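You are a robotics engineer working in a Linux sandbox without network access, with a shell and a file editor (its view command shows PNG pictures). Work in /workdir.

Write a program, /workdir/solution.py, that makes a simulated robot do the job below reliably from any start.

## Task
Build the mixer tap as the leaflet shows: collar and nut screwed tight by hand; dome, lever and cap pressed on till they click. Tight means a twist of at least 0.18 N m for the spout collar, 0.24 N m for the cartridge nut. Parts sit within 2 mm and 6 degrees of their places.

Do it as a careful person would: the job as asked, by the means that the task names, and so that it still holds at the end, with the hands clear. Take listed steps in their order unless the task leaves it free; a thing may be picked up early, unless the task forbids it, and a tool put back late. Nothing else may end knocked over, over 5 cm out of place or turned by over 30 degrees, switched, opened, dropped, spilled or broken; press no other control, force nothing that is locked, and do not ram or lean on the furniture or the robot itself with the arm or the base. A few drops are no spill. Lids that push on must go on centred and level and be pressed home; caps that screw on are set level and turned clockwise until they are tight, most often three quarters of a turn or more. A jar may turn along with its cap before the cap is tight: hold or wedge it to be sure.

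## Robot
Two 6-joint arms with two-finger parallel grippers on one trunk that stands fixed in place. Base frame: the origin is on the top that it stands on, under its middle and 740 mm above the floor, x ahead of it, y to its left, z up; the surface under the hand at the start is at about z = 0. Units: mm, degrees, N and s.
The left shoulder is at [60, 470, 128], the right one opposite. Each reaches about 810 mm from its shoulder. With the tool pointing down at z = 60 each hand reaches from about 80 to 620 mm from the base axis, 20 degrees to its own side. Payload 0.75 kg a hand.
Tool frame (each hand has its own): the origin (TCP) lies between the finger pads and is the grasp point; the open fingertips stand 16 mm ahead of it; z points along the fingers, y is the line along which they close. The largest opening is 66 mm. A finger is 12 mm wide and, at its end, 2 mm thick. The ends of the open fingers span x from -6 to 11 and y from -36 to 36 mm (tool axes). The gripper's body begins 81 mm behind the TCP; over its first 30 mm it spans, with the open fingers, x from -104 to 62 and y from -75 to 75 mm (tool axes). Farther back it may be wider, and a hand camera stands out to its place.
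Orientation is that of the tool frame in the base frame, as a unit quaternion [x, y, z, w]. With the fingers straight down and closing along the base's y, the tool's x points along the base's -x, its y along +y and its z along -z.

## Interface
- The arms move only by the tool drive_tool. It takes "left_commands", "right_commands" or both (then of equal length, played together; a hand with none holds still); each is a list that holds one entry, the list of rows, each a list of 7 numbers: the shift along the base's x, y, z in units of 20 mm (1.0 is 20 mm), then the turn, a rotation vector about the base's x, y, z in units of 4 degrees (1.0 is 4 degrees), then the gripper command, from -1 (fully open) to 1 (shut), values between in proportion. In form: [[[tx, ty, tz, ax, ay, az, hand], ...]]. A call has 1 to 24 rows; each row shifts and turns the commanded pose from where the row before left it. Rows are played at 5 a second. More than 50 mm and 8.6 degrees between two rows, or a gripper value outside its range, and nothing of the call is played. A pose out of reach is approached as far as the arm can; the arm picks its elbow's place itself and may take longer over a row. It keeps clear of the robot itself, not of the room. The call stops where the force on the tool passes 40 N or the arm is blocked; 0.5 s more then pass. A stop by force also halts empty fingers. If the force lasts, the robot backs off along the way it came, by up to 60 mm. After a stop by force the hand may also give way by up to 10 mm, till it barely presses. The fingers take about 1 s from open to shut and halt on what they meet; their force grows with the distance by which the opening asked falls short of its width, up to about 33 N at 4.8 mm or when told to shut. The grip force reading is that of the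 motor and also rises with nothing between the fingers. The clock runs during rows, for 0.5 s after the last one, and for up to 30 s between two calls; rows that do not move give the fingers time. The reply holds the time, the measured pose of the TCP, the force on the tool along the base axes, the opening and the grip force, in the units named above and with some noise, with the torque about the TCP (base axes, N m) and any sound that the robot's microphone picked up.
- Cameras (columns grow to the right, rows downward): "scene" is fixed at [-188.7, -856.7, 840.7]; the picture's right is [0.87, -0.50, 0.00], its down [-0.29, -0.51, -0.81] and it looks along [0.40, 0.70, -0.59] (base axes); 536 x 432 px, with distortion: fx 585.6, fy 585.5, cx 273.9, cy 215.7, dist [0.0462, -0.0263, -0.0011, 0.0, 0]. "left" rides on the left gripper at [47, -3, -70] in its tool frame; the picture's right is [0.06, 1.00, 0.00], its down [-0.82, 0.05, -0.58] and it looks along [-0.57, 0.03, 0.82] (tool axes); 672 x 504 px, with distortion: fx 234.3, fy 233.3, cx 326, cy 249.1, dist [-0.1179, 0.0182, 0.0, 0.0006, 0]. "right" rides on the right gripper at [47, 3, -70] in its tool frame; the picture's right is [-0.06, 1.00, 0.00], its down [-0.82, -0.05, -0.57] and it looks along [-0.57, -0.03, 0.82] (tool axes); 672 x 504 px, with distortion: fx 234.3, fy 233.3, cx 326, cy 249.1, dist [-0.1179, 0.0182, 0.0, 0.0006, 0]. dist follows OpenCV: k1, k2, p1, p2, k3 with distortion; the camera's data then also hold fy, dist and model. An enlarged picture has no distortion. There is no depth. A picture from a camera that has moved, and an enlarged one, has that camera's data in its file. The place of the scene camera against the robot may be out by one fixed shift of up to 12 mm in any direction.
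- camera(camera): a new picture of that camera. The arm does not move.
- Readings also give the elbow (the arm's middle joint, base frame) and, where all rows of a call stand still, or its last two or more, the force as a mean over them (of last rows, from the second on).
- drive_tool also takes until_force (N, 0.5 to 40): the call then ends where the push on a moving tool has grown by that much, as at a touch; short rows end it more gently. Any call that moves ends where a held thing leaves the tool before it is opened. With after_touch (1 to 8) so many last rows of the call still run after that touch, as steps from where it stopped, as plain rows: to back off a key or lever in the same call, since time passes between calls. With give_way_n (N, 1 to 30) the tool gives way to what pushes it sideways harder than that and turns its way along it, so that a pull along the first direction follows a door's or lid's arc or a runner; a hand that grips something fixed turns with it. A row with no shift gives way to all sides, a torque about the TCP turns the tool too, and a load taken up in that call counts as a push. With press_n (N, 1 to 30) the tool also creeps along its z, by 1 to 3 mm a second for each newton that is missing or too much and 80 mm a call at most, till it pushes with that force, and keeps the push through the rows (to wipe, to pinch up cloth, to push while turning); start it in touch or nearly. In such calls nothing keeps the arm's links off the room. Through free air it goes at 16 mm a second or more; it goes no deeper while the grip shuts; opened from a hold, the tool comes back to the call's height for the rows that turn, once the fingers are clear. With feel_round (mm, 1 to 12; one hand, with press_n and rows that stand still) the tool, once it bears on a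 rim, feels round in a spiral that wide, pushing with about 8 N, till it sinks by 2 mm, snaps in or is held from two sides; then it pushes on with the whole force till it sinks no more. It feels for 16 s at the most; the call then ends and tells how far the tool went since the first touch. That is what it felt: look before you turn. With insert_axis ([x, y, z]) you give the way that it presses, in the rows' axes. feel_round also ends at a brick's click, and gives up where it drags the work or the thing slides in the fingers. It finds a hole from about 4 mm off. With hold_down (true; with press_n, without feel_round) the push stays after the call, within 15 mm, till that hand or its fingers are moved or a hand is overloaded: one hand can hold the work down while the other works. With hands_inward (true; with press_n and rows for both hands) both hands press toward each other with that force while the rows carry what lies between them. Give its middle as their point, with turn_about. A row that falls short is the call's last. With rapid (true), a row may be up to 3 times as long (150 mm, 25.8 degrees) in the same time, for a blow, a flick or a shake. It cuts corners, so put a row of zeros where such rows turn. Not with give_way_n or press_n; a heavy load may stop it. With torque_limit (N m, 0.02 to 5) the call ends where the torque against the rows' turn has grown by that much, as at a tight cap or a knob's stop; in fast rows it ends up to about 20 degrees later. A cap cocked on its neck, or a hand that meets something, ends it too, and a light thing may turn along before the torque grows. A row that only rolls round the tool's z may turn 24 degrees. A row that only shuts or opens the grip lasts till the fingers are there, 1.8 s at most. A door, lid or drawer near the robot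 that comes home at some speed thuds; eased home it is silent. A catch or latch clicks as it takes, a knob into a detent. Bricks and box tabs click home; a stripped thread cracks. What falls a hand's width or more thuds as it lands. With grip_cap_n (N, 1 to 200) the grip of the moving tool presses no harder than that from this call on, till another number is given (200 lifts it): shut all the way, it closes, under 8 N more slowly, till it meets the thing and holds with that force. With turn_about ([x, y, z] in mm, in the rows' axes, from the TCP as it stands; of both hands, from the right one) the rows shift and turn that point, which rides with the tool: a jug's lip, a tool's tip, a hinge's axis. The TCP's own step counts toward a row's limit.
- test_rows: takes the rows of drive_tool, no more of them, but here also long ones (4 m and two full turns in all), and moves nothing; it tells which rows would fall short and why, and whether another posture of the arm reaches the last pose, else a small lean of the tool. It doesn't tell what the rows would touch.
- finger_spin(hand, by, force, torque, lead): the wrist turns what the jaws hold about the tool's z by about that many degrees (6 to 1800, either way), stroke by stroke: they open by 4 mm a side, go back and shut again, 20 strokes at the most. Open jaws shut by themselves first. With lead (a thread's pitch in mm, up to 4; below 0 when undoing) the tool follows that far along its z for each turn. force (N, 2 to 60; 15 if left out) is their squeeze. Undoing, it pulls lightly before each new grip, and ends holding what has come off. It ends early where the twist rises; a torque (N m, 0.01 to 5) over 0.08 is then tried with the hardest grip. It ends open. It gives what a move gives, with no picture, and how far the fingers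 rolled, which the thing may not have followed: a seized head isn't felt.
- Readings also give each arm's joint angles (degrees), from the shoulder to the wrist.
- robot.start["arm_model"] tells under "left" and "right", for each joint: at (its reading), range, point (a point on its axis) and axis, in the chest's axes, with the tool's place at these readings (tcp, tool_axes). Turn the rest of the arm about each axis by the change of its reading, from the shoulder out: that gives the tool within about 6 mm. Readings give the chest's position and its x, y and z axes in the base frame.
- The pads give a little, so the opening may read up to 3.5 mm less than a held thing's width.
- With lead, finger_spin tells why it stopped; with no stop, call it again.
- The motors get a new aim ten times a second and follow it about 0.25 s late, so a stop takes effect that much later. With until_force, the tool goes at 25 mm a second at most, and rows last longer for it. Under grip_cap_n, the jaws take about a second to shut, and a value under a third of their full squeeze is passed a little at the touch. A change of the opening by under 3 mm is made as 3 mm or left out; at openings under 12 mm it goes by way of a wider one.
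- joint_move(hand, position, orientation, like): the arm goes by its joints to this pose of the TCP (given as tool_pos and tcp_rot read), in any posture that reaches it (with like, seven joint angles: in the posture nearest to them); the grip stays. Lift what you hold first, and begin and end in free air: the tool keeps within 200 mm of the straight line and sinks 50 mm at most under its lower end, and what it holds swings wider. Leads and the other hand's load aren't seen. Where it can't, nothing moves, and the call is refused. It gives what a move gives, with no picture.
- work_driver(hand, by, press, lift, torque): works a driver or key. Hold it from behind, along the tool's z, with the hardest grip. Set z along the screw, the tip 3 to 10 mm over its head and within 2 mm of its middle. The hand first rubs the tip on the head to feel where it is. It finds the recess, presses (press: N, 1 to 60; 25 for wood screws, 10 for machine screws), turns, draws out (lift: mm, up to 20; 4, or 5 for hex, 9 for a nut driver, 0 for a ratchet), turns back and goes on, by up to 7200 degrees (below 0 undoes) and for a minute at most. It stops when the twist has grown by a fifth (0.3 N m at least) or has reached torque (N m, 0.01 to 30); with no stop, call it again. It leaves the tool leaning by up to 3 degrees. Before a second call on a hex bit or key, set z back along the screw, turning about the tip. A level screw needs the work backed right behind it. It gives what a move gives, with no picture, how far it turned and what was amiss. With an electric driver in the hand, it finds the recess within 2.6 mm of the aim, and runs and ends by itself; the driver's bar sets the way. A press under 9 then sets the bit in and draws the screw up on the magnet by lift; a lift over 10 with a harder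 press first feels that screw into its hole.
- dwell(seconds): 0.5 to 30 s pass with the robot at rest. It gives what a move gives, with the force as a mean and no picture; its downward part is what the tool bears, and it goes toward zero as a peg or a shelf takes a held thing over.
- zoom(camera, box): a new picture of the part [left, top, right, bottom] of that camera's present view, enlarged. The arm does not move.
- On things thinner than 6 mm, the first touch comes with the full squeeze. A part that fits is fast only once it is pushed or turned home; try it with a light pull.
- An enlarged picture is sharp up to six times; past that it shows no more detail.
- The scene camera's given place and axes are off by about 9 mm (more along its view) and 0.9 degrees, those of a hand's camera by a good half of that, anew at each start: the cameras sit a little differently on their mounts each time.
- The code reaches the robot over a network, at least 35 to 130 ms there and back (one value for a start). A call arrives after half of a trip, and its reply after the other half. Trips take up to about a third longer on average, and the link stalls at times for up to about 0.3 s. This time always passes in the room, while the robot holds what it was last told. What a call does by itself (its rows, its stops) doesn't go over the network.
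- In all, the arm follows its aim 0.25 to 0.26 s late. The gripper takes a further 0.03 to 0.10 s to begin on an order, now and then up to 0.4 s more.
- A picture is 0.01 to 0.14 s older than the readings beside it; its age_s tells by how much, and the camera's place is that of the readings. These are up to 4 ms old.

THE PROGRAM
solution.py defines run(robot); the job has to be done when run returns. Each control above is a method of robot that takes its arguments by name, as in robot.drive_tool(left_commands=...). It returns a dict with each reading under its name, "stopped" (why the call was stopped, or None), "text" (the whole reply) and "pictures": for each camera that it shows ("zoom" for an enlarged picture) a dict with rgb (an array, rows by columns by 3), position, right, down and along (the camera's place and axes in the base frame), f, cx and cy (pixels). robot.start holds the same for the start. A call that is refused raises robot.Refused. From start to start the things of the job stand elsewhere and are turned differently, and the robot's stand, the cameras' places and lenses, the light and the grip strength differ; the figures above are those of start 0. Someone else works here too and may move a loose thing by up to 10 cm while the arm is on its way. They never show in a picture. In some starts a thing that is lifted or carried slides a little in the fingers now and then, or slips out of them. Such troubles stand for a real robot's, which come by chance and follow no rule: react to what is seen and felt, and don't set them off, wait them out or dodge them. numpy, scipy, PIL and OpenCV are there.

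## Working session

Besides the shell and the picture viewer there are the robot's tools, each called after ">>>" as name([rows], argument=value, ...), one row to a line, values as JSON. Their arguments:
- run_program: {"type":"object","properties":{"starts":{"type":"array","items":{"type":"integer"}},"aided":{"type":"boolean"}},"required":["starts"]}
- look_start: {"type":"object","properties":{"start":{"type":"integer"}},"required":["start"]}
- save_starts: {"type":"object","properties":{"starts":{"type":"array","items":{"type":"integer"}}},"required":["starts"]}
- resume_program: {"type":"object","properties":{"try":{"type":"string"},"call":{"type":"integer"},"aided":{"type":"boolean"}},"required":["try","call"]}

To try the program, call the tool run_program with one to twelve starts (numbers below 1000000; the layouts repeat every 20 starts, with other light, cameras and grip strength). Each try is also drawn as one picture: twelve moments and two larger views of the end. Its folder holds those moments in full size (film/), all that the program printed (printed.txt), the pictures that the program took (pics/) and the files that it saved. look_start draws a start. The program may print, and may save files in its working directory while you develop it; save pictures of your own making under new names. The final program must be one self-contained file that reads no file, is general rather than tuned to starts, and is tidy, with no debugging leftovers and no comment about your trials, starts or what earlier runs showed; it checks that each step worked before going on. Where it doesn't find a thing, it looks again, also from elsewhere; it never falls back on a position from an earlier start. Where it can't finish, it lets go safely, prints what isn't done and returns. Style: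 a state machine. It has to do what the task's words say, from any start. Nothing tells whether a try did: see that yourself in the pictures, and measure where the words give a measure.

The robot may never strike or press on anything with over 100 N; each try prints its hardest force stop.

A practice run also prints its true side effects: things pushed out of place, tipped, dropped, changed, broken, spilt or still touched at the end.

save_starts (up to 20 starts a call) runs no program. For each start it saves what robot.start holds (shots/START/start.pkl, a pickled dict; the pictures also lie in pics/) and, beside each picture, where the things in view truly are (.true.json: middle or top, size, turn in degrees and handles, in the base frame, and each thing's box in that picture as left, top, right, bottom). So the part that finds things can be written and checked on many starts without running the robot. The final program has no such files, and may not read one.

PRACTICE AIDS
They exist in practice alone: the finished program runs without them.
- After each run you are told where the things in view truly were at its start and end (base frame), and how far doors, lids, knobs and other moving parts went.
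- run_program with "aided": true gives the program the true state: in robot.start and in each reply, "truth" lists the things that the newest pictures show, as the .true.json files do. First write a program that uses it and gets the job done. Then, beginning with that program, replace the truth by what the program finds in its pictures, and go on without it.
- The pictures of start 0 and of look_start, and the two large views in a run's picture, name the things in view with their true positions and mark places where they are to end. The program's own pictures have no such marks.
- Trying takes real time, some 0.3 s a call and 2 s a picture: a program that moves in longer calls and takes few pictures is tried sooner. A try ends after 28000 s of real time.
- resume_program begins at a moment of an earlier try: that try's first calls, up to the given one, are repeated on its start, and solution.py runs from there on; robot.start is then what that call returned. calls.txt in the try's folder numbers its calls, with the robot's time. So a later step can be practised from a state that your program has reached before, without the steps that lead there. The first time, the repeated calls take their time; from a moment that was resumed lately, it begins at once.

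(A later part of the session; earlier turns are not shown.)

```bash
cd /workdir && cat src/i_search.py src/d_room.py
```

```text
# ---------------------------------------------------------------- searching the table

LEAFLET_LEAN = 36.0


def directions(step, widest):
    """Unit vectors about step degrees apart that lean from z by no more than widest."""
    return [rot(tilt * along(turn)) @ Z for tilt in np.arange(0, widest + 1e-6, step)
            for turn in np.linspace(0, 360, max(1, round(360 * np.sin(np.radians(tilt)) / step)), endpoint=False)]


def warmth(view, pixels):
    """How much redder than the grey slab the picture is: wood has about 0.4."""
    tones = view.read(view.tones, pixels)
    return tones[..., 0] - tones[..., 2] - view.arm.white


def unhidden(eye, points, screens):
    samples = points[..., None, :] + (eye - points)[..., None, :] * np.linspace(0.0, 0.9, 22)[:, None]
    return np.all([solid.distance(samples).min(-1) > 0 for solid in screens], 0)


def swung(shape, T, views):
    """A part turned about its own axis so that its bar lies on a grey band, and how clear that band is."""
    bar = shape.extras[0]
    line = carry(bar.T, np.outer(np.linspace(-0.7, 0.7, 12), bar.half[1] * Z if bar.is_round else bar.half[0] * X))
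    poses, merits = [T @ pose(R=rot(angle * Z)) for angle in range(0, 360, 2)], np.zeros(180)
    points = np.array([carry(P, line) for P in poses])
    for view in views:
        aside = 17 * unit(np.cross(points[:, -1:] - points[:, :1], points - view.eye))
        left, middle, right = (warmth(view, view.pixels(points + side * aside)) for side in (-1, 0, 1))
        merits += (np.clip(np.minimum(left, right) - middle, -0.1, 0.3) * view.shows(view.pixels(points))).mean(1)
    merits = gaussian_filter1d(merits / max(1, len(views)), 1.5, mode="wrap")
    return merits.max(), poses[merits.argmax()]


def keyed(T, view):
    """The cartridge turned about its own axis so that its red dot lies toward its -x, if either dot shows."""
    shoulder = np.array([[r * along(angle) + 39 * Z for r in (13.7, 14.7, 15.7)] for angle in range(0, 360, 2)])
    pixels, rays = view.pixels(carry(T, shoulder)), unit(carry(inverse(T), view.eye) - shoulder)
    hidden = CARTRIDGE.contains(shoulder[..., None, :] + rays[..., None, :] * np.linspace(1, 60, 40)[:, None]).any(-1)
    shown = (view.shows(pixels) & ~hidden).all(1)
    red, green, blue = gaussian_filter1d(view.read(view.tones, pixels).mean(1), 2, 0, mode="wrap").T
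    merits = np.zeros(180)
    for tint, half_turns in ((blue - green, 0), ((red - green) / 3, 1)):
        spot = np.where(shown, tint - np.maximum(np.roll(tint, 9), np.roll(tint, -9)), 0)
        merits += np.roll(np.maximum(spot, 0), 90 * half_turns)
    say('    key', 2 * merits.argmax(), round(merits.max(), 3), 'next', round(np.roll(merits, -merits.argmax())[10:-10].max(), 3))
    return T @ pose(R=rot(2 * merits.argmax() * Z)) if merits.max() > 0.07 else T


def find_leaflet(views):
    """The room that the leaflet's stand takes up, found by the straight foot of its grey face; None if it isn't seen."""
    grid = level_grid(BOARD_HALF[0], 380, -480, 480, 0, 2.0)
    pixels = [view.pixels(grid) for view in views]
    shown = np.array([view.shows(where) for view, where in zip(views, pixels)])
    grey = (np.array([np.abs(warmth(view, where)) < 0.2 for view, where in zip(views, pixels)]) & shown).sum(0)
    grey = cv2.morphologyEx(np.uint8(grey > 0.5 * shown.sum(0)), cv2.MORPH_CLOSE, np.ones((3, 3)))
    count, labels, stats, _ = cv2.connectedComponentsWithStats(cv2.morphologyEx(grey, cv2.MORPH_OPEN, np.ones((21, 21))))
    if count < 2:
        return None
    face = labels == 1 + stats[1:, cv2.CC_STAT_AREA].argmax()
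    columns = np.flatnonzero(face.any(0))
    foot = grid[face.argmax(0)[columns], columns]
    slope, offset = theilslopes(foot[:, 0], foot[:, 1])[:2]
    ends = foot[np.abs(foot[:, 0] - slope * foot[:, 1] - offset) < 8][[0, -1], 1]
    place = np.array([offset + slope * ends.mean() - 2, ends.mean(), 0])
    half = (ends[1] - ends[0]) / 2 * np.hypot(1, slope) + 4
    stand = pose(place, rot(-np.degrees(np.arctan(slope)) * Z) @ rot(LEAFLET_LEAN * Y))
    return box([0, -half, -20], [150, half, 335]).placed(stand)


class Search:
    """Pictures laid flat on the table, in which the parts' outlines are looked for tile by tile."""

    CELL, TILE, LEVEL, RIM = 1.5, 30, 24.0, 60

    def __init__(self, views, board, screens):
        self.views, self.screens = views, screens
        self.grid = level_grid(-360, 405, -540, 540, self.LEVEL, self.CELL)
        self.ground = np.float32(BOARD_TOP * (board.distance(self.grid * [1, 1, 0.25]) < 0))
        self.fields, warmths, self.worths = (np.array(column) for column in zip(*map(self._lay_flat, views)))
        best = np.argsort(-self.worths, 0)[:3]
        self.warmth = np.median(np.take_along_axis(warmths * (self.worths > 0), best, 0), 0)
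        spots = slice(self.RIM + self.TILE // 2, -self.RIM, self.TILE)
        self.tiles = [(middle, self.views_of(middle)) for middle in self.grid[spots, spots].reshape(-1, 3)]

    def _lay_flat(self, view):
        """For each cell: its edge (strength and doubled angle) and its greyness, its warmth, and its worth."""
        pixels = view.pixels(self.grid)
        tones, shown, warm = view.read(view.tones, pixels), view.shows(pixels), warmth(view, pixels)
        rough, down, across = self.grid[::5, ::5], *np.gradient(pixels[::5, ::5], axis=(0, 1))
        worth = np.sqrt(np.abs(down[..., 0] * across[..., 1] - down[..., 1] * across[..., 0]))
        worth *= unit(view.eye - rough)[..., 2] * unhidden(view.eye, rough, self.screens + view.screens)
        worth = cv2.resize(worth.astype(np.float32), shown.shape[::-1]) * shown
        fine, broad = (cv2.Sobel(image, -1, 0, 1) / 8 + 1j * cv2.Sobel(image, -1, 1, 0) / 8
                       for image in (tones, blur(tones, 2.0)))
        sharp = np.maximum(np.linalg.norm(fine, axis=-1) - np.linalg.norm(broad, axis=-1), 0)
        doubled = np.square(fine).sum(-1)
        edge = doubled / (np.abs(doubled) + 1e-9) * sharp / (sharp + 0.02) * (worth > 0)
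        layers = blur(edge.real, 0.7) + 1j * blur(edge.imag, 0.7), -np.where(worth > 0, np.clip(warm, 0, 0.55), 0.45)
        return np.array(layers, np.complex64), warm, worth

    def _windows(self, points, span):
        """The first cells of the squares of that many cells that have these points in their middles."""
        cells = np.round((points[..., :2] - self.grid[0, 0, :2]) / self.CELL).astype(int) - span // 2
        return np.moveaxis(np.clip(cells, 0, np.array(self.grid.shape[:2]) - span), -1, 0)

    def _round(self, maps, place):
        i, j = self._windows(place, 48)
        return maps[..., i:i + 48:3, j:j + 48:3]

    def views_of(self, place, most=3):
        """The numbers of the pictures that show a place best, from different sides."""
        worths = self._round(self.worths, place).reshape(len(self.views), -1)
        worths = worths.mean(1) * (worths > 0).mean(1) ** 4
        chosen = []
        while len(chosen) < most and worths.max() > 0.5:
            chosen.append(worths.argmax())
            worths = worths * [min(1, between(view.eye - place, self.views[chosen[-1]].eye - place) / 15)
                               for view in self.views]
        return chosen

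    def _slide(self, part, T, index, span):
        """How well an outline and a grey top agree with one picture, for each shift over a square."""
        eye, shape = self.views[index].eye, part.shape.turned
        points, normals = shape.sketch(carry(inverse(T), eye))
        normals, greyness = normals @ T[:3, :3].T, (part.tint == "grey" and T[2, 2] > 0.7) / len(shape.face)
        weights = np.r_[np.exp(-2j * np.arctan2(normals[:, 1], normals[:, 0])) / len(points),
                        np.repeat([greyness, -greyness], len(shape.face))]
        layers = 1 * (np.arange(len(weights)) >= len(points))
        points = carry(T, np.vstack([points, shape.face, shape.halo]))
        i, j = self._windows(eye + (points - eye) * ((self.LEVEL - eye[2]) / (points[:, 2:] - eye[2])), span)
        windows = sliding_window_view(self.fields[index], (span, span), (1, 2))[layers, i, j]
        return np.tensordot(weights.astype(np.complex64), windows, 1).real

    def _in_tile(self, part, middle, chosen, axes):
        """The best score of a part's turned body in one tile, and its pose; it should rest on something."""
        best, margin, lifts, shape = (-1.0, None), 10, np.arange(-12.0, 15, 2.0), part.shape
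        for axis in axes:
            R = upright_to(axis)
            T = pose(middle * [1, 1, 0] - R @ shape.core, R)
            T = raised(T, BOARD_TOP - carry(T, shape.hull)[:, 2].min())
            feet = carry(T, shape.hull)
            feet = feet[feet[:, 2] < 2 * BOARD_TOP]
            ground = sliding_window_view(self.ground, (self.TILE, self.TILE))[tuple(self._windows(feet, self.TILE))]
            afloat = lifts[:, None, None] - (ground - feet[:, 2, None, None]).max(0)
            afloat = np.minimum(np.abs(afloat), np.abs(afloat - part.stand * (axis[2] > 0.99) * (ground.min(0) > 0)))
            total = -0.03 * np.clip(afloat - 1, 0, 8) - 0.002 * min(25, between(axis, Z))
            for index in chosen:
                ray = carry(T, shape.core) - self.views[index].eye
                cells = np.clip(np.round(np.outer(lifts, ray[:2] / -ray[2]) / self.CELL), -margin, margin).astype(int)
                slid = sliding_window_view(self._slide(part, T, index, self.TILE + 2 * margin), total.shape[1:])
                total += slid[cells[:, 0] + margin, cells[:, 1] + margin] / len(chosen)
            if total.max() > best[0]:
                k, *cell = np.unravel_index(total.argmax(), total.shape)
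                best = total.max(), shifted(T, np.r_[(np.array(cell) - self.TILE // 2) * self.CELL, lifts[k]])
        return best

    def find(self, part, taken, widest):
        """The best score and pose for a part that leans by up to widest, clear of the solids that are taken."""
        tinted = {"blue": self.warmth < -0.4, "brass": self.warmth > 0.75}.get(part.tint, self.ground > -1)
        tiles = [tile for tile in self.tiles if len(tile[1]) > 1 and self._round(tinted, tile[0]).mean() > 0.03]
        for step, most in ((45, 16), (12.5, 5)):
            found = [(*self._in_tile(part, *tile, directions(step, widest)), tile) for tile in tiles]
            found = [one for one in found if clearance(carry(one[1], part.shape.core), taken) > 0.5 * part.shape.radius]
            found = sorted(found, key=lambda one: -one[0])[:most]
            tiles = [tile for _, _, tile in found]
        found = [(score, T) for score, T, _ in found]
        if part.has_bar:
            swings = [swung(part.shape, T, [self.views[k] for k in self.views_of(T[:3, 3], 4)]) for _, T in found]
            found = [(score + 2 * merit - 0.3, T) for (score, _), (merit, T) in zip(found, swings)]
        say('    runners', part.name, [(round(float(a), 2), U[:3, 3].round().tolist()) for a, U in sorted(found, key=lambda one: -one[0])[:3]])
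        return max(found, key=lambda one: one[0], default=(0.0, None))


OVERVIEW = [(160, 110, -25, 32), (120, 260, 0, 22), (-100, 230, 0, 8), (20, 290, -70, 5), (-130, 200, -90, 5)]
LEAST_SCORES = {CARTRIDGE: 0.2, NUT: 0.33, CAP: 0.5, SPOUT: 0.3, RING: 0.5, DOME: 0.45, COLLAR: 0.35, LEVER: 0.3}


def overview(rig, swing):
    """Pictures of the whole table from above things that may be anywhere; swing turns the viewpoints."""
    rig.solids["unseen"] = [box([-260, -480, 0], [190, 480, 110])]
    if "leaflet" not in rig.solids:
        rig.solids["unseen"].append(box([190, -480, 0], [600, 480, 290]))
    views = []
    try:
        for arm in sorted(rig.arms, key=is_parked):
            side = np.sign(arm.shoulder[1])
            park(arm.other)
            for x, y, yaw, lean in OVERVIEW:
                for distance in (320, 360):
                    T = arm.facing(np.array([x, side * y, BOARD_TOP]), distance, side * (yaw + swing), lean, aside=5)
                    q = arm.posture(T)
                    if q is not None and arm.route(q) is not None:
                        arm.travel(q, rest=4)
                        views.append(arm.picture())
                        break
    finally:
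        del rig.solids["unseen"]
    return views


def find_parts(rig, views, fallen, ruled_out):
    """Looks for the leaflet's stand, the cartridge's nest and every loose part.

    The part that is named as fallen may lie any way up, and is not within the solids that are ruled out.
    """
    leaflet = find_leaflet(views)
    if leaflet is not None:
        rig.solids["leaflet"] = [leaflet]
    if "leaflet" not in rig.solids:
        raise Setback("the leaflet's stand was not found")
    taken = rig.tap_solids()
    search = Search(views, rig.solids["board"][0], taken + rig.solids["leaflet"])
    for shape, least in LEAST_SCORES.items():
        for part in rig.parts:
            if part.shape is shape and not part.mounted:
                widest = 180 if part is fallen else 100 if shape is CARTRIDGE else 25
                score, T = search.find(part, taken + (ruled_out if part is fallen else []), widest)
                rig.note(part, T if score > least else None)
                taken = taken + rig.solids[part.name]
    if "nest" not in rig.solids:
        score, T = search.find(Part("nest", NEST, (0, 0, 0, 0), 0, 0, tint="wood"), taken, 0)
        nested = [part.T for part in rig.parts if part.shape is CARTRIDGE and part.T is not None and tilt(part.T) < 7]
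        for T in [T] if score > 0.4 else nested:
            rig.solids["nest"] = [box([-26, -26, 0], [26, 26, 24]).placed(pose(T[:3, 3] * [1, 1, 0]))]


# ---------------------------------------------------------------- keeping clear of things

OPEN = 66.0
BOARD_TOP = 12.0
BOARD_HALF = np.array([160.0, 400.0])
COLUMN_TOP = 163.0


class Solid:
    """A box or a cylinder along its own z."""

    def __init__(self, T, half, is_round):
        self.T, self.half, self.is_round = T, np.array(half, float), is_round

    def placed(self, T):
        return Solid(T @ self.T, self.half, self.is_round)

    def distance(self, points):
        p = np.abs((points - self.T[:3, 3]) @ self.T[:3, :3])
        if self.is_round:
            p = np.stack([np.hypot(p[..., 0], p[..., 1]), p[..., 2]], -1)
        p = p - self.half
        return np.linalg.norm(np.maximum(p, 0), axis=-1) + np.minimum(p.max(-1), 0)

    def lines(self, eye):
        """The ends of the edges: a box's twelve, or a cylinder's sides from an eye and chords of its top."""
        if self.is_round:
            seen = carry(inverse(self.T), eye)
            angle = np.degrees(np.arccos(min(1.0, self.half[0] / size(seen[:2]))))
            ends = [[self.half[0] * along(heading(seen) + side * angle) + end * self.half[1] * Z for end in (-1, 1)]
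                    for side in (-1, 1)]
            ends += [[self.half[0] * along(a + b) + self.half[1] * Z for b in (0, 18)] for a in range(0, 360, 18)]
        else:
            ends = [[np.roll([end, a, b], k) * self.half for end in (-1, 1)]
                    for k in range(3) for a in (-1, 1) for b in (-1, 1)]
        return carry(self.T, ends)

    def skin(self, step=12.0):
        """Points spread over the surface."""
        spans = [np.linspace(-h, h, int(2 * h / step) + 2) for h in self.half]
        if self.is_round:
            angles = np.linspace(0, 360, int(6.3 * self.half[0] / step) + 6, endpoint=False)
            points = [self.half[0] * along(a) + z * Z for a in angles for z in spans[1]]
        else:
            points = np.stack(np.meshgrid(*spans), -1).reshape(-1, 3)
            points = points[(np.abs(points) == self.half).any(1)]
        return carry(self.T, points)


def box(low, high):
    return Solid(pose(np.add(low, high) / 2), np.subtract(high, low) / 2, False)


def drum(radius, bottom, top):
    return Solid(pose((bottom + top) / 2 * Z), [radius, (top - bottom) / 2], True)


def upright_to(axis):
    """The least turn that takes z to this axis."""
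    return rot(unit(np.cross(Z, axis) + 1e-9 * X) * between(Z, axis))


def rod(radius, a, b):
    run = np.subtract(b, a)
    return Solid(pose(np.add(a, b) / 2, upright_to(run)), [radius, size(run) / 2], True)


def clearance(points, solids):
    return min((solid.distance(points).min() for solid in solids), default=np.inf)


def finger_section(z, opening):
    """A finger's span in x and y of the tool, at a depth z."""
    back = np.minimum(17.0 - z, 62.0)
    return (-1.5 - 0.39 * back, 8.5 + 0.35 * back,
            opening / 2 + 0.08 * back, opening / 2 + 3.0 + 0.40 * back)


HAND_BODY = [box([-30, -75, -125], [30, 75, -81]), box([35, -12, -95], [62, 12, -62]),
             box([-104, -28, -150], [-30, 28, -90]), box([-30, -35, -230], [30, 35, -125])]
BODY_POINTS = np.concatenate([solid.skin(22.0) for solid in HAND_BODY])


def hand_points(opening):
    points = []
    for z in (17, 9, 0, -10, -20, -32, -45, -62):
        x0, x1, y0, y1 = finger_section(z, opening)
        points += [[x, side * y, z] for x in (x0, (x0 + x1) / 2, x1) for y in (y0, y1) for side in (-1, 1)]
    return np.vstack([points, BODY_POINTS])


def clear_of_fingers(view, tool, opening, margin):
    """The mask of the pixels that the camera's own hand does not cover."""
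    height, width = view.grey.shape
    pixels = np.stack(np.meshgrid(np.arange(1.5, width, 4), np.arange(1.5, height, 4)), -1)
    rays, eye = view.rays(pixels) @ tool[:3, :3], carry(inverse(tool), view.eye)
    covered = rays[..., 2] < 0.16
    for z in np.arange(17.0 + margin, eye[2] + 4, -1.5):
        x, y = np.moveaxis(eye[:2] + rays[..., :2] * (z - eye[2]) / np.maximum(rays[..., 2:], 0.16), -1, 0)
        x0, x1, y0, y1 = finger_section(min(z, 17.0), opening)
        covered |= (x > x0 - margin) & (x < x1 + margin) & (np.abs(y) > y0 - margin) & (np.abs(y) < y1 + margin)
    free = cv2.resize((~covered).astype(np.uint8), (width, height), interpolation=cv2.INTER_NEAREST)
    return cv2.erode(free, np.ones((5, 5)), borderValue=0)
```

```bash
cd /workdir && grep -n -B8 -A6 "0.63 -0.55 -4.71" runs/029_start*/log.txt | grep -v " miss" | cut -c1-190; cat src/a_base.py | sed -n 1,30p; sed -n 100,174p src/b_slab.py
```

```text
runs/029_start11/log.txt-153-   hover False [ -2.39  -3.01 182.29] [ 0.8 -1.5  0.6]
runs/029_start11/log.txt-154-   entered [ -2.19  -3.17 173.67] [ 1.4 -3.8  2.1]
runs/029_start11/log.txt:155:   refit lower slide ring 0.62 246 [ 0.63 -0.55 -4.71 -0.38 -0.02 -0.  ]
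runs/029_start11/log.txt-156-   part [ -1.57  -3.72 168.97] tilt 1.1 yaw 1.8 truth d [ 0.6 -0.3 -0.5] tilt 1 yaw -91.0 open 50.1
runs/029_start11/log.txt-157-SETBACK lower slide ring insert it has caught at the rim
runs/029_start11/log.txt-158-STATE recover lower slide ring left call 206 t 410.3 real 1432
runs/029_start11/log.txt-159-   refit lower slide ring 0.62 251 [-0.12 -0.32  0.11 -0.13 -0.17  0.02]
runs/029_start11/log.txt-160-   part [  0.44  -7.36 175.83] tilt 1.2 yaw 1.9 truth d [ 0.6  0.3 -0.3] tilt 1 yaw -91.0 open 50.1
runs/029_start11/log.txt-161-STATE bring lower slide ring left call 208 t 412.7 real 1441
"""Builds the mixer tap with two soft arms, by sight.

All places are in the tap's frame: the origin is on the table under the column's axis, z is up,
the red and blue dots lie toward -x and the red one toward +y. Units are mm and degrees.
"""
from itertools import islice

import cv2
import numpy as np
from numpy.lib.stride_tricks import sliding_window_view
from scipy.ndimage import gaussian_filter1d, maximum_filter1d
from scipy.stats import theilslopes

X, Y, Z = np.eye(3)


class Setback(Exception):
    """A step did not work out; the state machine decides how to go on."""


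class Stopped(Setback):
    """A move was cut short by a force or a torque."""


# ---------------------------------------------------------------- poses

def unit(v):
    v = np.asarray(v, float)
    return v / (np.linalg.norm(v, axis=-1, keepdims=True) + 1e-12)

            for j in range(half + 3, self.image.shape[1] - half - 3, step):
                rows, columns = slice(i - half, i + half + 1), slice(j - half, j + half + 1)
                if not self.known[rows, columns].all():
                    continue
                window = image[i - half:i + half + 1 + 2 * reach, j - half:j + half + 1 + 2 * reach]
                score = cv2.matchTemplate(window, self.image[rows, columns], cv2.TM_CCOEFF_NORMED)
                peak = summit(score) if score.max() > least else None
                if peak is not None:
                    points.append(self.grid[i, j])
                    seen.append(grid[i, j] + np.r_[peak, 0] * self.CELL)
        return np.reshape(points, (-1, 3)), np.reshape(seen, (-1, 3))

    def locate(self, view, reach=12):
        """Corrects the view's pose; gives the matched points and pixels, or None if too few show."""
        guess = view.T
        points, seen = self._match(view, reach, 16, 0.55)
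        if len(points) >= 8:
            _, agree = cv2.estimateAffine2D(points[:, :2].copy(), seen[:, :2].copy(), ransacReprojThreshold=2.0)
            agree = np.zeros(len(points), bool) if agree is None else agree.ravel() > 0
            points, seen = points[agree], seen[agree]
        for _ in range(2):
            if len(points) >= 8:
                fit_camera(view, points, view.pixels(seen), (0.02, 0.06))
                points, seen = self._match(view, 3, 12, 0.65)
        if len(points) >= 25:
            pixels = view.pixels(seen)
            good = fit_camera(view, points, pixels, (0.005, 0.015)) < 0.5
            if good.sum() >= 25 and np.linalg.svd(points[good] - points[good].mean(0))[1][1] > 100:
                return points[good], pixels[good]
        view.T = guess
        return None

    def learn(self, views):
        """Makes the map from views whose poses are rough, and finds their true poses with it."""
        dots = {view: find_dots(view, DOTS.mean(0), 150) for view in views}
        dots = {view: pixels for view, pixels in dots.items() if pixels is not None}
        for view, pixels in dots.items():
            fit_camera(view, DOTS, pixels, (0.02, 0.15))
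        for first in sorted(dots, key=lambda view: -self._open_to(view).mean() * unit(view.eye - SLAB_TOP * Z)[2]):
            for _ in range(2):
                self.draw([first])
                matches = {view: self.locate(view, 24) for view in dots}
                matches = {view: match for view, match in matches.items() if match is not None}
                if len(matches) < 4 or first not in matches:
                    break
                self._adjust(first, matches, dots)
            else:
                self.draw(list(matches))
                return True
        return False

    @staticmethod
    def _adjust(first, matches, dots):
        """Fits all cameras at once; the map's points stay on the rays of the first one."""
        views = list(matches)
        rays = {view: (matches[view][0] - first.eye) @ first.T[:3, :3] for view in views}

        def misses(view, x):
            T, anchor = moved(view.T, x[:6]), moved(first.T, x[6:])
            ray = rays[view] @ anchor[:3, :3].T
            points = anchor[:3, 3] + ray * ((SLAB_TOP - anchor[2, 3]) / ray[:, 2:])
            return np.r_[view.pixels(points, T) - matches[view][1], view.pixels(DOTS, T) - dots[view]].ravel()

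        for soft in (np.inf, np.inf, 1.0, 0.4, 0.2, 0.2):
            blocks, values = [], []
            for k, view in enumerate(views):
                now, slopes = linearised(lambda x: misses(view, x), np.zeros(12))
                weight = 1 / np.sqrt(1 + (now / soft) ** 2)
                block = np.zeros((len(now), len(views), 6))
                block[:, k] += slopes[:, :6]
                block[:, views.index(first)] += slopes[:, 6:]
                blocks.append(block.reshape(len(now), -1) * weight[:, None])
                values.append(-now * weight)
            for view, step in zip(views, solve(np.vstack(blocks), np.concatenate(values), 0.003).reshape(-1, 6)):
                view.T = moved(view.T, step)
```

```bash
cd /workdir && cat lagdump.py; grep -n "STATE insert\|down \|STATE recover" runs/029_start0/log.txt | head -20
```

```text
from dv import *
def track(run,h):
    log=pickle.load(open(glob.glob(f'runs/{run}*')[0]+'/log.pkl','rb')); ch=Chain(log[0][2],h); aim=None; out=[]
    for i,(n,kw,r) in enumerate(log):
        if n=='joint_move' and kw['hand']==h: aim=pose(kw['position'],quaternion_matrix(kw['orientation']))
        if n=='drive_tool' and h+'_commands' in kw:
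            for row in kw[h+'_commands'][0]: aim=moved(aim,np.array(row[:6])*ROW_UNITS)
        if aim is not None and (n=='drive_tool' and h+'_commands' in kw or n=='dwell'):
            q=np.array(r[h+'_joint angles'])[JOINTS]; T,s=ch.slopes(q); q=q+solve(s[:3],np.array(r[h+'_tool_pos'])-T[:3,3],3.)
            out.append((i,len(kw[h+'_commands'][0]) if n!='dwell' else 0,ch.joints(aim,q),q,-ch.weight(q)/STIFFNESS,r))
    return out
if __name__=='__main__':
    O=track(sys.argv[1],sys.argv[2]); a,b=int(sys.argv[3]),int(sys.argv[4])
    f=lambda v:' '.join(f'{x:5.2f}' for x in v)
    for p,o in zip(O,O[1:]):
        if a<=o[0]<=b: print(o[0],o[1],'dc',f(np.clip(o[2]-p[2],-9,9)),'| dq',f(np.clip(o[3]-p[3],-9,9)),'| lag',f(o[2]-o[3]-o[4]),'|',o[5][sys.argv[2]+'_contact_force'])
32:STATE insert lower slide ring left call 69 t 204.2 real 606
40:   down [ 0.15 -0.2  93.35] 0.7 [-0.5  0.6  9.5]
42:STATE recover lower slide ring left call 79 t 223.4 real 678
50:STATE insert lower slide ring left call 85 t 233.5 real 727
60:   down [-0.12 -0.47 93.77] 0.7 [-1.2  2.1 10.2]
62:STATE recover lower slide ring left call 99 t 256.8 real 814
70:STATE insert lower slide ring left call 105 t 266.9 real 860
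77:STATE recover lower slide ring left call 110 t 273.2 real 881
85:STATE insert lower slide ring left call 115 t 279.3 real 910
92:   down [  0.23   0.25 101.32] 1.4 [-0.7  1.6 -0.5]
94:STATE recover lower slide ring left call 124 t 298.4 real 991
102:STATE insert lower slide ring left call 130 t 307.8 real 1041
115:   down [-0.34 -0.68 94.13] 0.9 [-5.   5.3 11. ]
117:STATE recover lower slide ring left call 149 t 337.1 real 1166
125:STATE insert lower slide ring left call 155 t 347.6 real 1217
133:STATE recover lower slide ring left call 161 t 355.0 real 1244
141:STATE insert lower slide ring left call 166 t 360.3 real 1272
152:STATE recover lower slide ring left call 177 t 373.7 real 1316
160:STATE insert lower slide ring left call 182 t 378.9 real 1340
168:   down [ 0.56 -1.1  94.24] 0.6 [-2.4  6.5 12.7]
```

```bash
cd /workdir && export OMP_NUM_THREADS=1 OPENBLAS_NUM_THREADS=1; python lagdump.py 029_start0 left 66 79; echo; python lagdump.py 029_start0 left 112 124; echo;  python lagdump.py 029_start5 left 69 84
```

```text
66 24 dc  9.00  1.34 -9.00  9.00  9.00 -9.00 | dq  9.00 -0.28 -9.00  9.00  9.00 -9.00 | lag  0.05  0.73 -0.75 -0.07  0.30 -0.16 | [-3.2, 2.8, -1.9]
67 16 dc  9.00  9.00 -9.00  5.02  0.12 -9.00 | dq  9.00  9.00 -9.00  4.73  0.30 -9.00 | lag  0.05 -0.73 -0.11  0.18  0.12 -0.20 | [4.2, -6.4, 2.4]
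70 4 dc -0.81  1.55 -2.07  0.20  1.65 -0.44 | dq -0.54  0.13 -1.51  0.09  1.48 -0.50 | lag -0.22  0.69 -0.67  0.29  0.29 -0.14 | [-3.1, 5.6, -2.2]
71 4 dc  0.54 -1.41  2.23 -0.06 -1.86  0.51 | dq  0.15 -0.12  2.11  0.12 -1.98  0.10 | lag  0.17 -0.59 -0.55  0.12  0.41  0.27 | [4.1, -6.4, 1.3]
72 3 dc  0.18 -0.05  0.82 -0.07 -0.77  0.18 | dq  0.19 -0.06  0.41 -0.00 -0.61  0.20 | lag  0.16 -0.59 -0.14  0.05  0.25  0.25 | [3.4, -5.5, 1.2]
73 3 dc  0.05 -0.24  0.97 -0.02 -0.74  0.04 | dq  0.07  0.01  0.71 -0.01 -0.60  0.10 | lag  0.14 -0.83  0.12  0.04  0.11  0.19 | [3.2, -6.0, 1.6]
74 3 dc  0.01 -0.13  0.41 -0.00 -0.28  0.00 | dq  0.01 -0.04  0.27  0.00 -0.21 -0.00 | lag  0.14 -0.92  0.25  0.04  0.04  0.19 | [3.8, -5.0, 1.4]
75 5 dc  0.01 -0.14  1.77  0.00 -1.63 -0.02 | dq  0.03 -0.18  1.70  0.01 -1.61 -0.00 | lag  0.11 -0.88  0.32  0.03  0.02  0.17 | [3.5, -4.9, 1.1]
77 24 dc  0.05  2.42  8.47  0.06 -9.00  0.04 | dq  0.06  0.76  8.61 -0.01 -9.00  0.00 | lag  0.10  0.78  0.18  0.11 -0.05  0.21 | [0.0, -0.3, 2.0]
78 7 dc  0.00  0.32  0.92  0.01 -1.19  0.00 | dq -0.00  0.10  1.19 -0.00 -1.51 -0.00 | lag  0.11  1.00 -0.09  0.12  0.27  0.21 | [0.6, -1.1, 1.5]
79 9 dc -0.35  0.30  0.85  0.16 -1.15 -0.01 | dq -0.00  0.24  0.71 -0.00 -1.11  0.20 | lag -0.24  1.05  0.06  0.29  0.23  0.01 | [-0.5, 0.6, 9.5]

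113 9 dc  0.12 -9.00  9.00 -0.43 -9.00  0.45 | dq  0.14 -7.63  9.00 -0.39 -9.00  0.70 | lag  0.10 -1.16  0.67  0.02 -0.61 -0.14 | [4.1, -4.7, 0.5]
116 4 dc -0.92 -0.04 -1.60  0.51  1.50 -0.99 | dq -0.76 -0.30 -0.02  0.38  0.39 -1.00 | lag -0.06 -0.89 -0.91  0.14  0.51 -0.14 | [1.1, 0.4, -2.6]
117 3 dc  0.55  0.07  1.83 -0.26 -1.70  0.55 | dq  0.22 -0.09  1.02  0.01 -1.58  0.30 | lag  0.26 -0.73 -0.11 -0.13  0.40  0.12 | [2.7, -4.7, 1.2]
118 3 dc  0.23 -0.22  1.26 -0.15 -1.04  0.27 | dq  0.27 -0.09  1.15 -0.21 -0.94  0.30 | lag  0.22 -0.86 -0.00 -0.07  0.30  0.09 | [3.2, -4.9, 1.1]
119 3 dc  0.12  0.04  0.39 -0.08 -0.42  0.15 | dq  0.14 -0.09  0.53  0.01 -0.48  0.20 | lag  0.20 -0.74 -0.15 -0.16  0.35  0.04 | [3.2, -5.2, -0.3]
120 5 dc  0.01  0.10  1.38 -0.00 -1.48  0.00 | dq  0.05 -0.02  1.21 -0.09 -1.38  0.00 | lag  0.16 -0.62  0.02 -0.07  0.26  0.04 | [3.4, -4.9, 1.0]
122 24 dc  0.03  2.33  6.79 -0.08 -9.00 -0.45 | dq  0.15  0.71  7.20 -0.31 -9.00 -0.10 | lag  0.04  1.00 -0.40  0.17  0.56 -0.31 | [0.5, -1.0, 1.0]
123 8 dc -0.00  0.58  0.95  0.00 -1.50 -0.02 | dq  0.02  0.56  1.02  0.00 -1.48 -0.10 | lag  0.02  1.03 -0.47  0.17  0.54 -0.23 | [1.0, -0.6, 1.6]
124 14 dc -0.35  0.43  0.70  0.16 -1.12  0.35 | dq -0.05  0.61  0.62 -0.11 -0.99  0.70 | lag -0.29  0.85 -0.40  0.43  0.41 -0.59 | [-0.7, 1.6, -0.5]

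70 2 dc  0.39  0.41 -2.30 -0.39  1.79  0.77 | dq  0.30  0.36 -1.41 -0.10  1.21  0.40 | lag  0.09  0.89 -0.62 -0.01  0.39  0.26 | [-3.0, 5.9, -1.9]
71 5 dc -0.53 -0.19  2.27  0.25 -1.88 -0.51 | dq -0.14  0.06  2.04 -0.01 -1.79 -0.10 | lag -0.30  0.64 -0.38  0.25  0.29 -0.15 | [-1.1, 2.0, -0.7]
72 3 dc -0.22 -0.13  1.07  0.11 -0.94 -0.24 | dq -0.21 -0.02  0.11  0.10 -0.29 -0.20 | lag -0.31  0.52  0.59  0.26 -0.36 -0.19 | [-0.1, -1.6, 1.6]
73 3 dc -0.09 -0.28  1.32  0.05 -1.04 -0.11 | dq -0.01  0.00  1.60  0.03 -1.30 -0.10 | lag -0.39  0.24  0.31  0.28 -0.10 -0.20 | [1.8, -2.7, 2.0]
74 2 dc  0.74  0.73 -6.19 -0.39  5.46  0.82 | dq  0.42  0.09 -4.71 -0.12  4.59  0.50 | lag -0.07  0.87 -1.18  0.02  0.77  0.12 | [-1.5, 4.0, -1.9]
75 4 dc -0.61 -0.53  3.61  0.31 -3.08 -0.66 | dq -0.38 -0.03  2.39  0.11 -2.30 -0.40 | lag -0.31  0.38  0.05  0.23 -0.02 -0.14 | [1.4, -2.9, 1.1]
76 3 dc -0.12 -0.03  1.19  0.06 -1.16 -0.13 | dq -0.01  0.01  0.52 -0.00 -0.79 -0.00 | lag -0.41  0.34  0.72  0.29 -0.39 -0.28 | [0.8, -1.8, 1.4]
77 3 dc -0.11 -0.28  1.35  0.06 -1.07 -0.13 | dq -0.19 -0.02  1.99  0.10 -1.40 -0.30 | lag -0.33  0.08  0.08  0.25 -0.06 -0.11 | [1.3, -4.0, 1.6]
78 2 dc  0.90  1.15 -7.32 -0.47  6.17  0.99 | dq  0.59  0.06 -5.70 -0.20  5.17  0.70 | lag -0.02  1.17 -1.54 -0.01  0.94  0.18 | [-3.5, 4.9, -1.0]
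79 4 dc -0.61 -0.61  3.76  0.31 -3.15 -0.65 | dq -0.40 -0.01  2.59  0.10 -2.40 -0.40 | lag -0.24  0.58 -0.37  0.20  0.19 -0.07 | [1.9, -2.9, 1.7]
80 3 dc -0.11 -0.05  1.55  0.06 -1.50 -0.13 | dq -0.16 -0.04  1.60  0.11 -1.49 -0.20 | lag -0.19  0.56 -0.42  0.14  0.18 -0.00 | [0.8, -2.7, 2.0]
81 3 dc -0.02  0.04  0.46  0.01 -0.50 -0.03 | dq  0.01  0.01  0.33  0.00 -0.47 -0.00 | lag -0.23  0.58 -0.29  0.15  0.16 -0.03 | [1.9, -2.3, 1.2]
82 3 dc -0.05 -0.12  0.71  0.03 -0.59 -0.06 | dq -0.10  0.01  0.58 -0.00 -0.53 -0.10 | lag -0.18  0.45 -0.16  0.18  0.10  0.01 | [1.5, -1.7, 1.3]
83 5 dc -0.00 -0.11  1.72  0.01 -1.61 -0.01 | dq  0.01 -0.08  1.61  0.17 -1.70  0.00 | lag -0.19  0.43 -0.05  0.01  0.19 -0.01 | [0.4, -1.3, 6.1]
```

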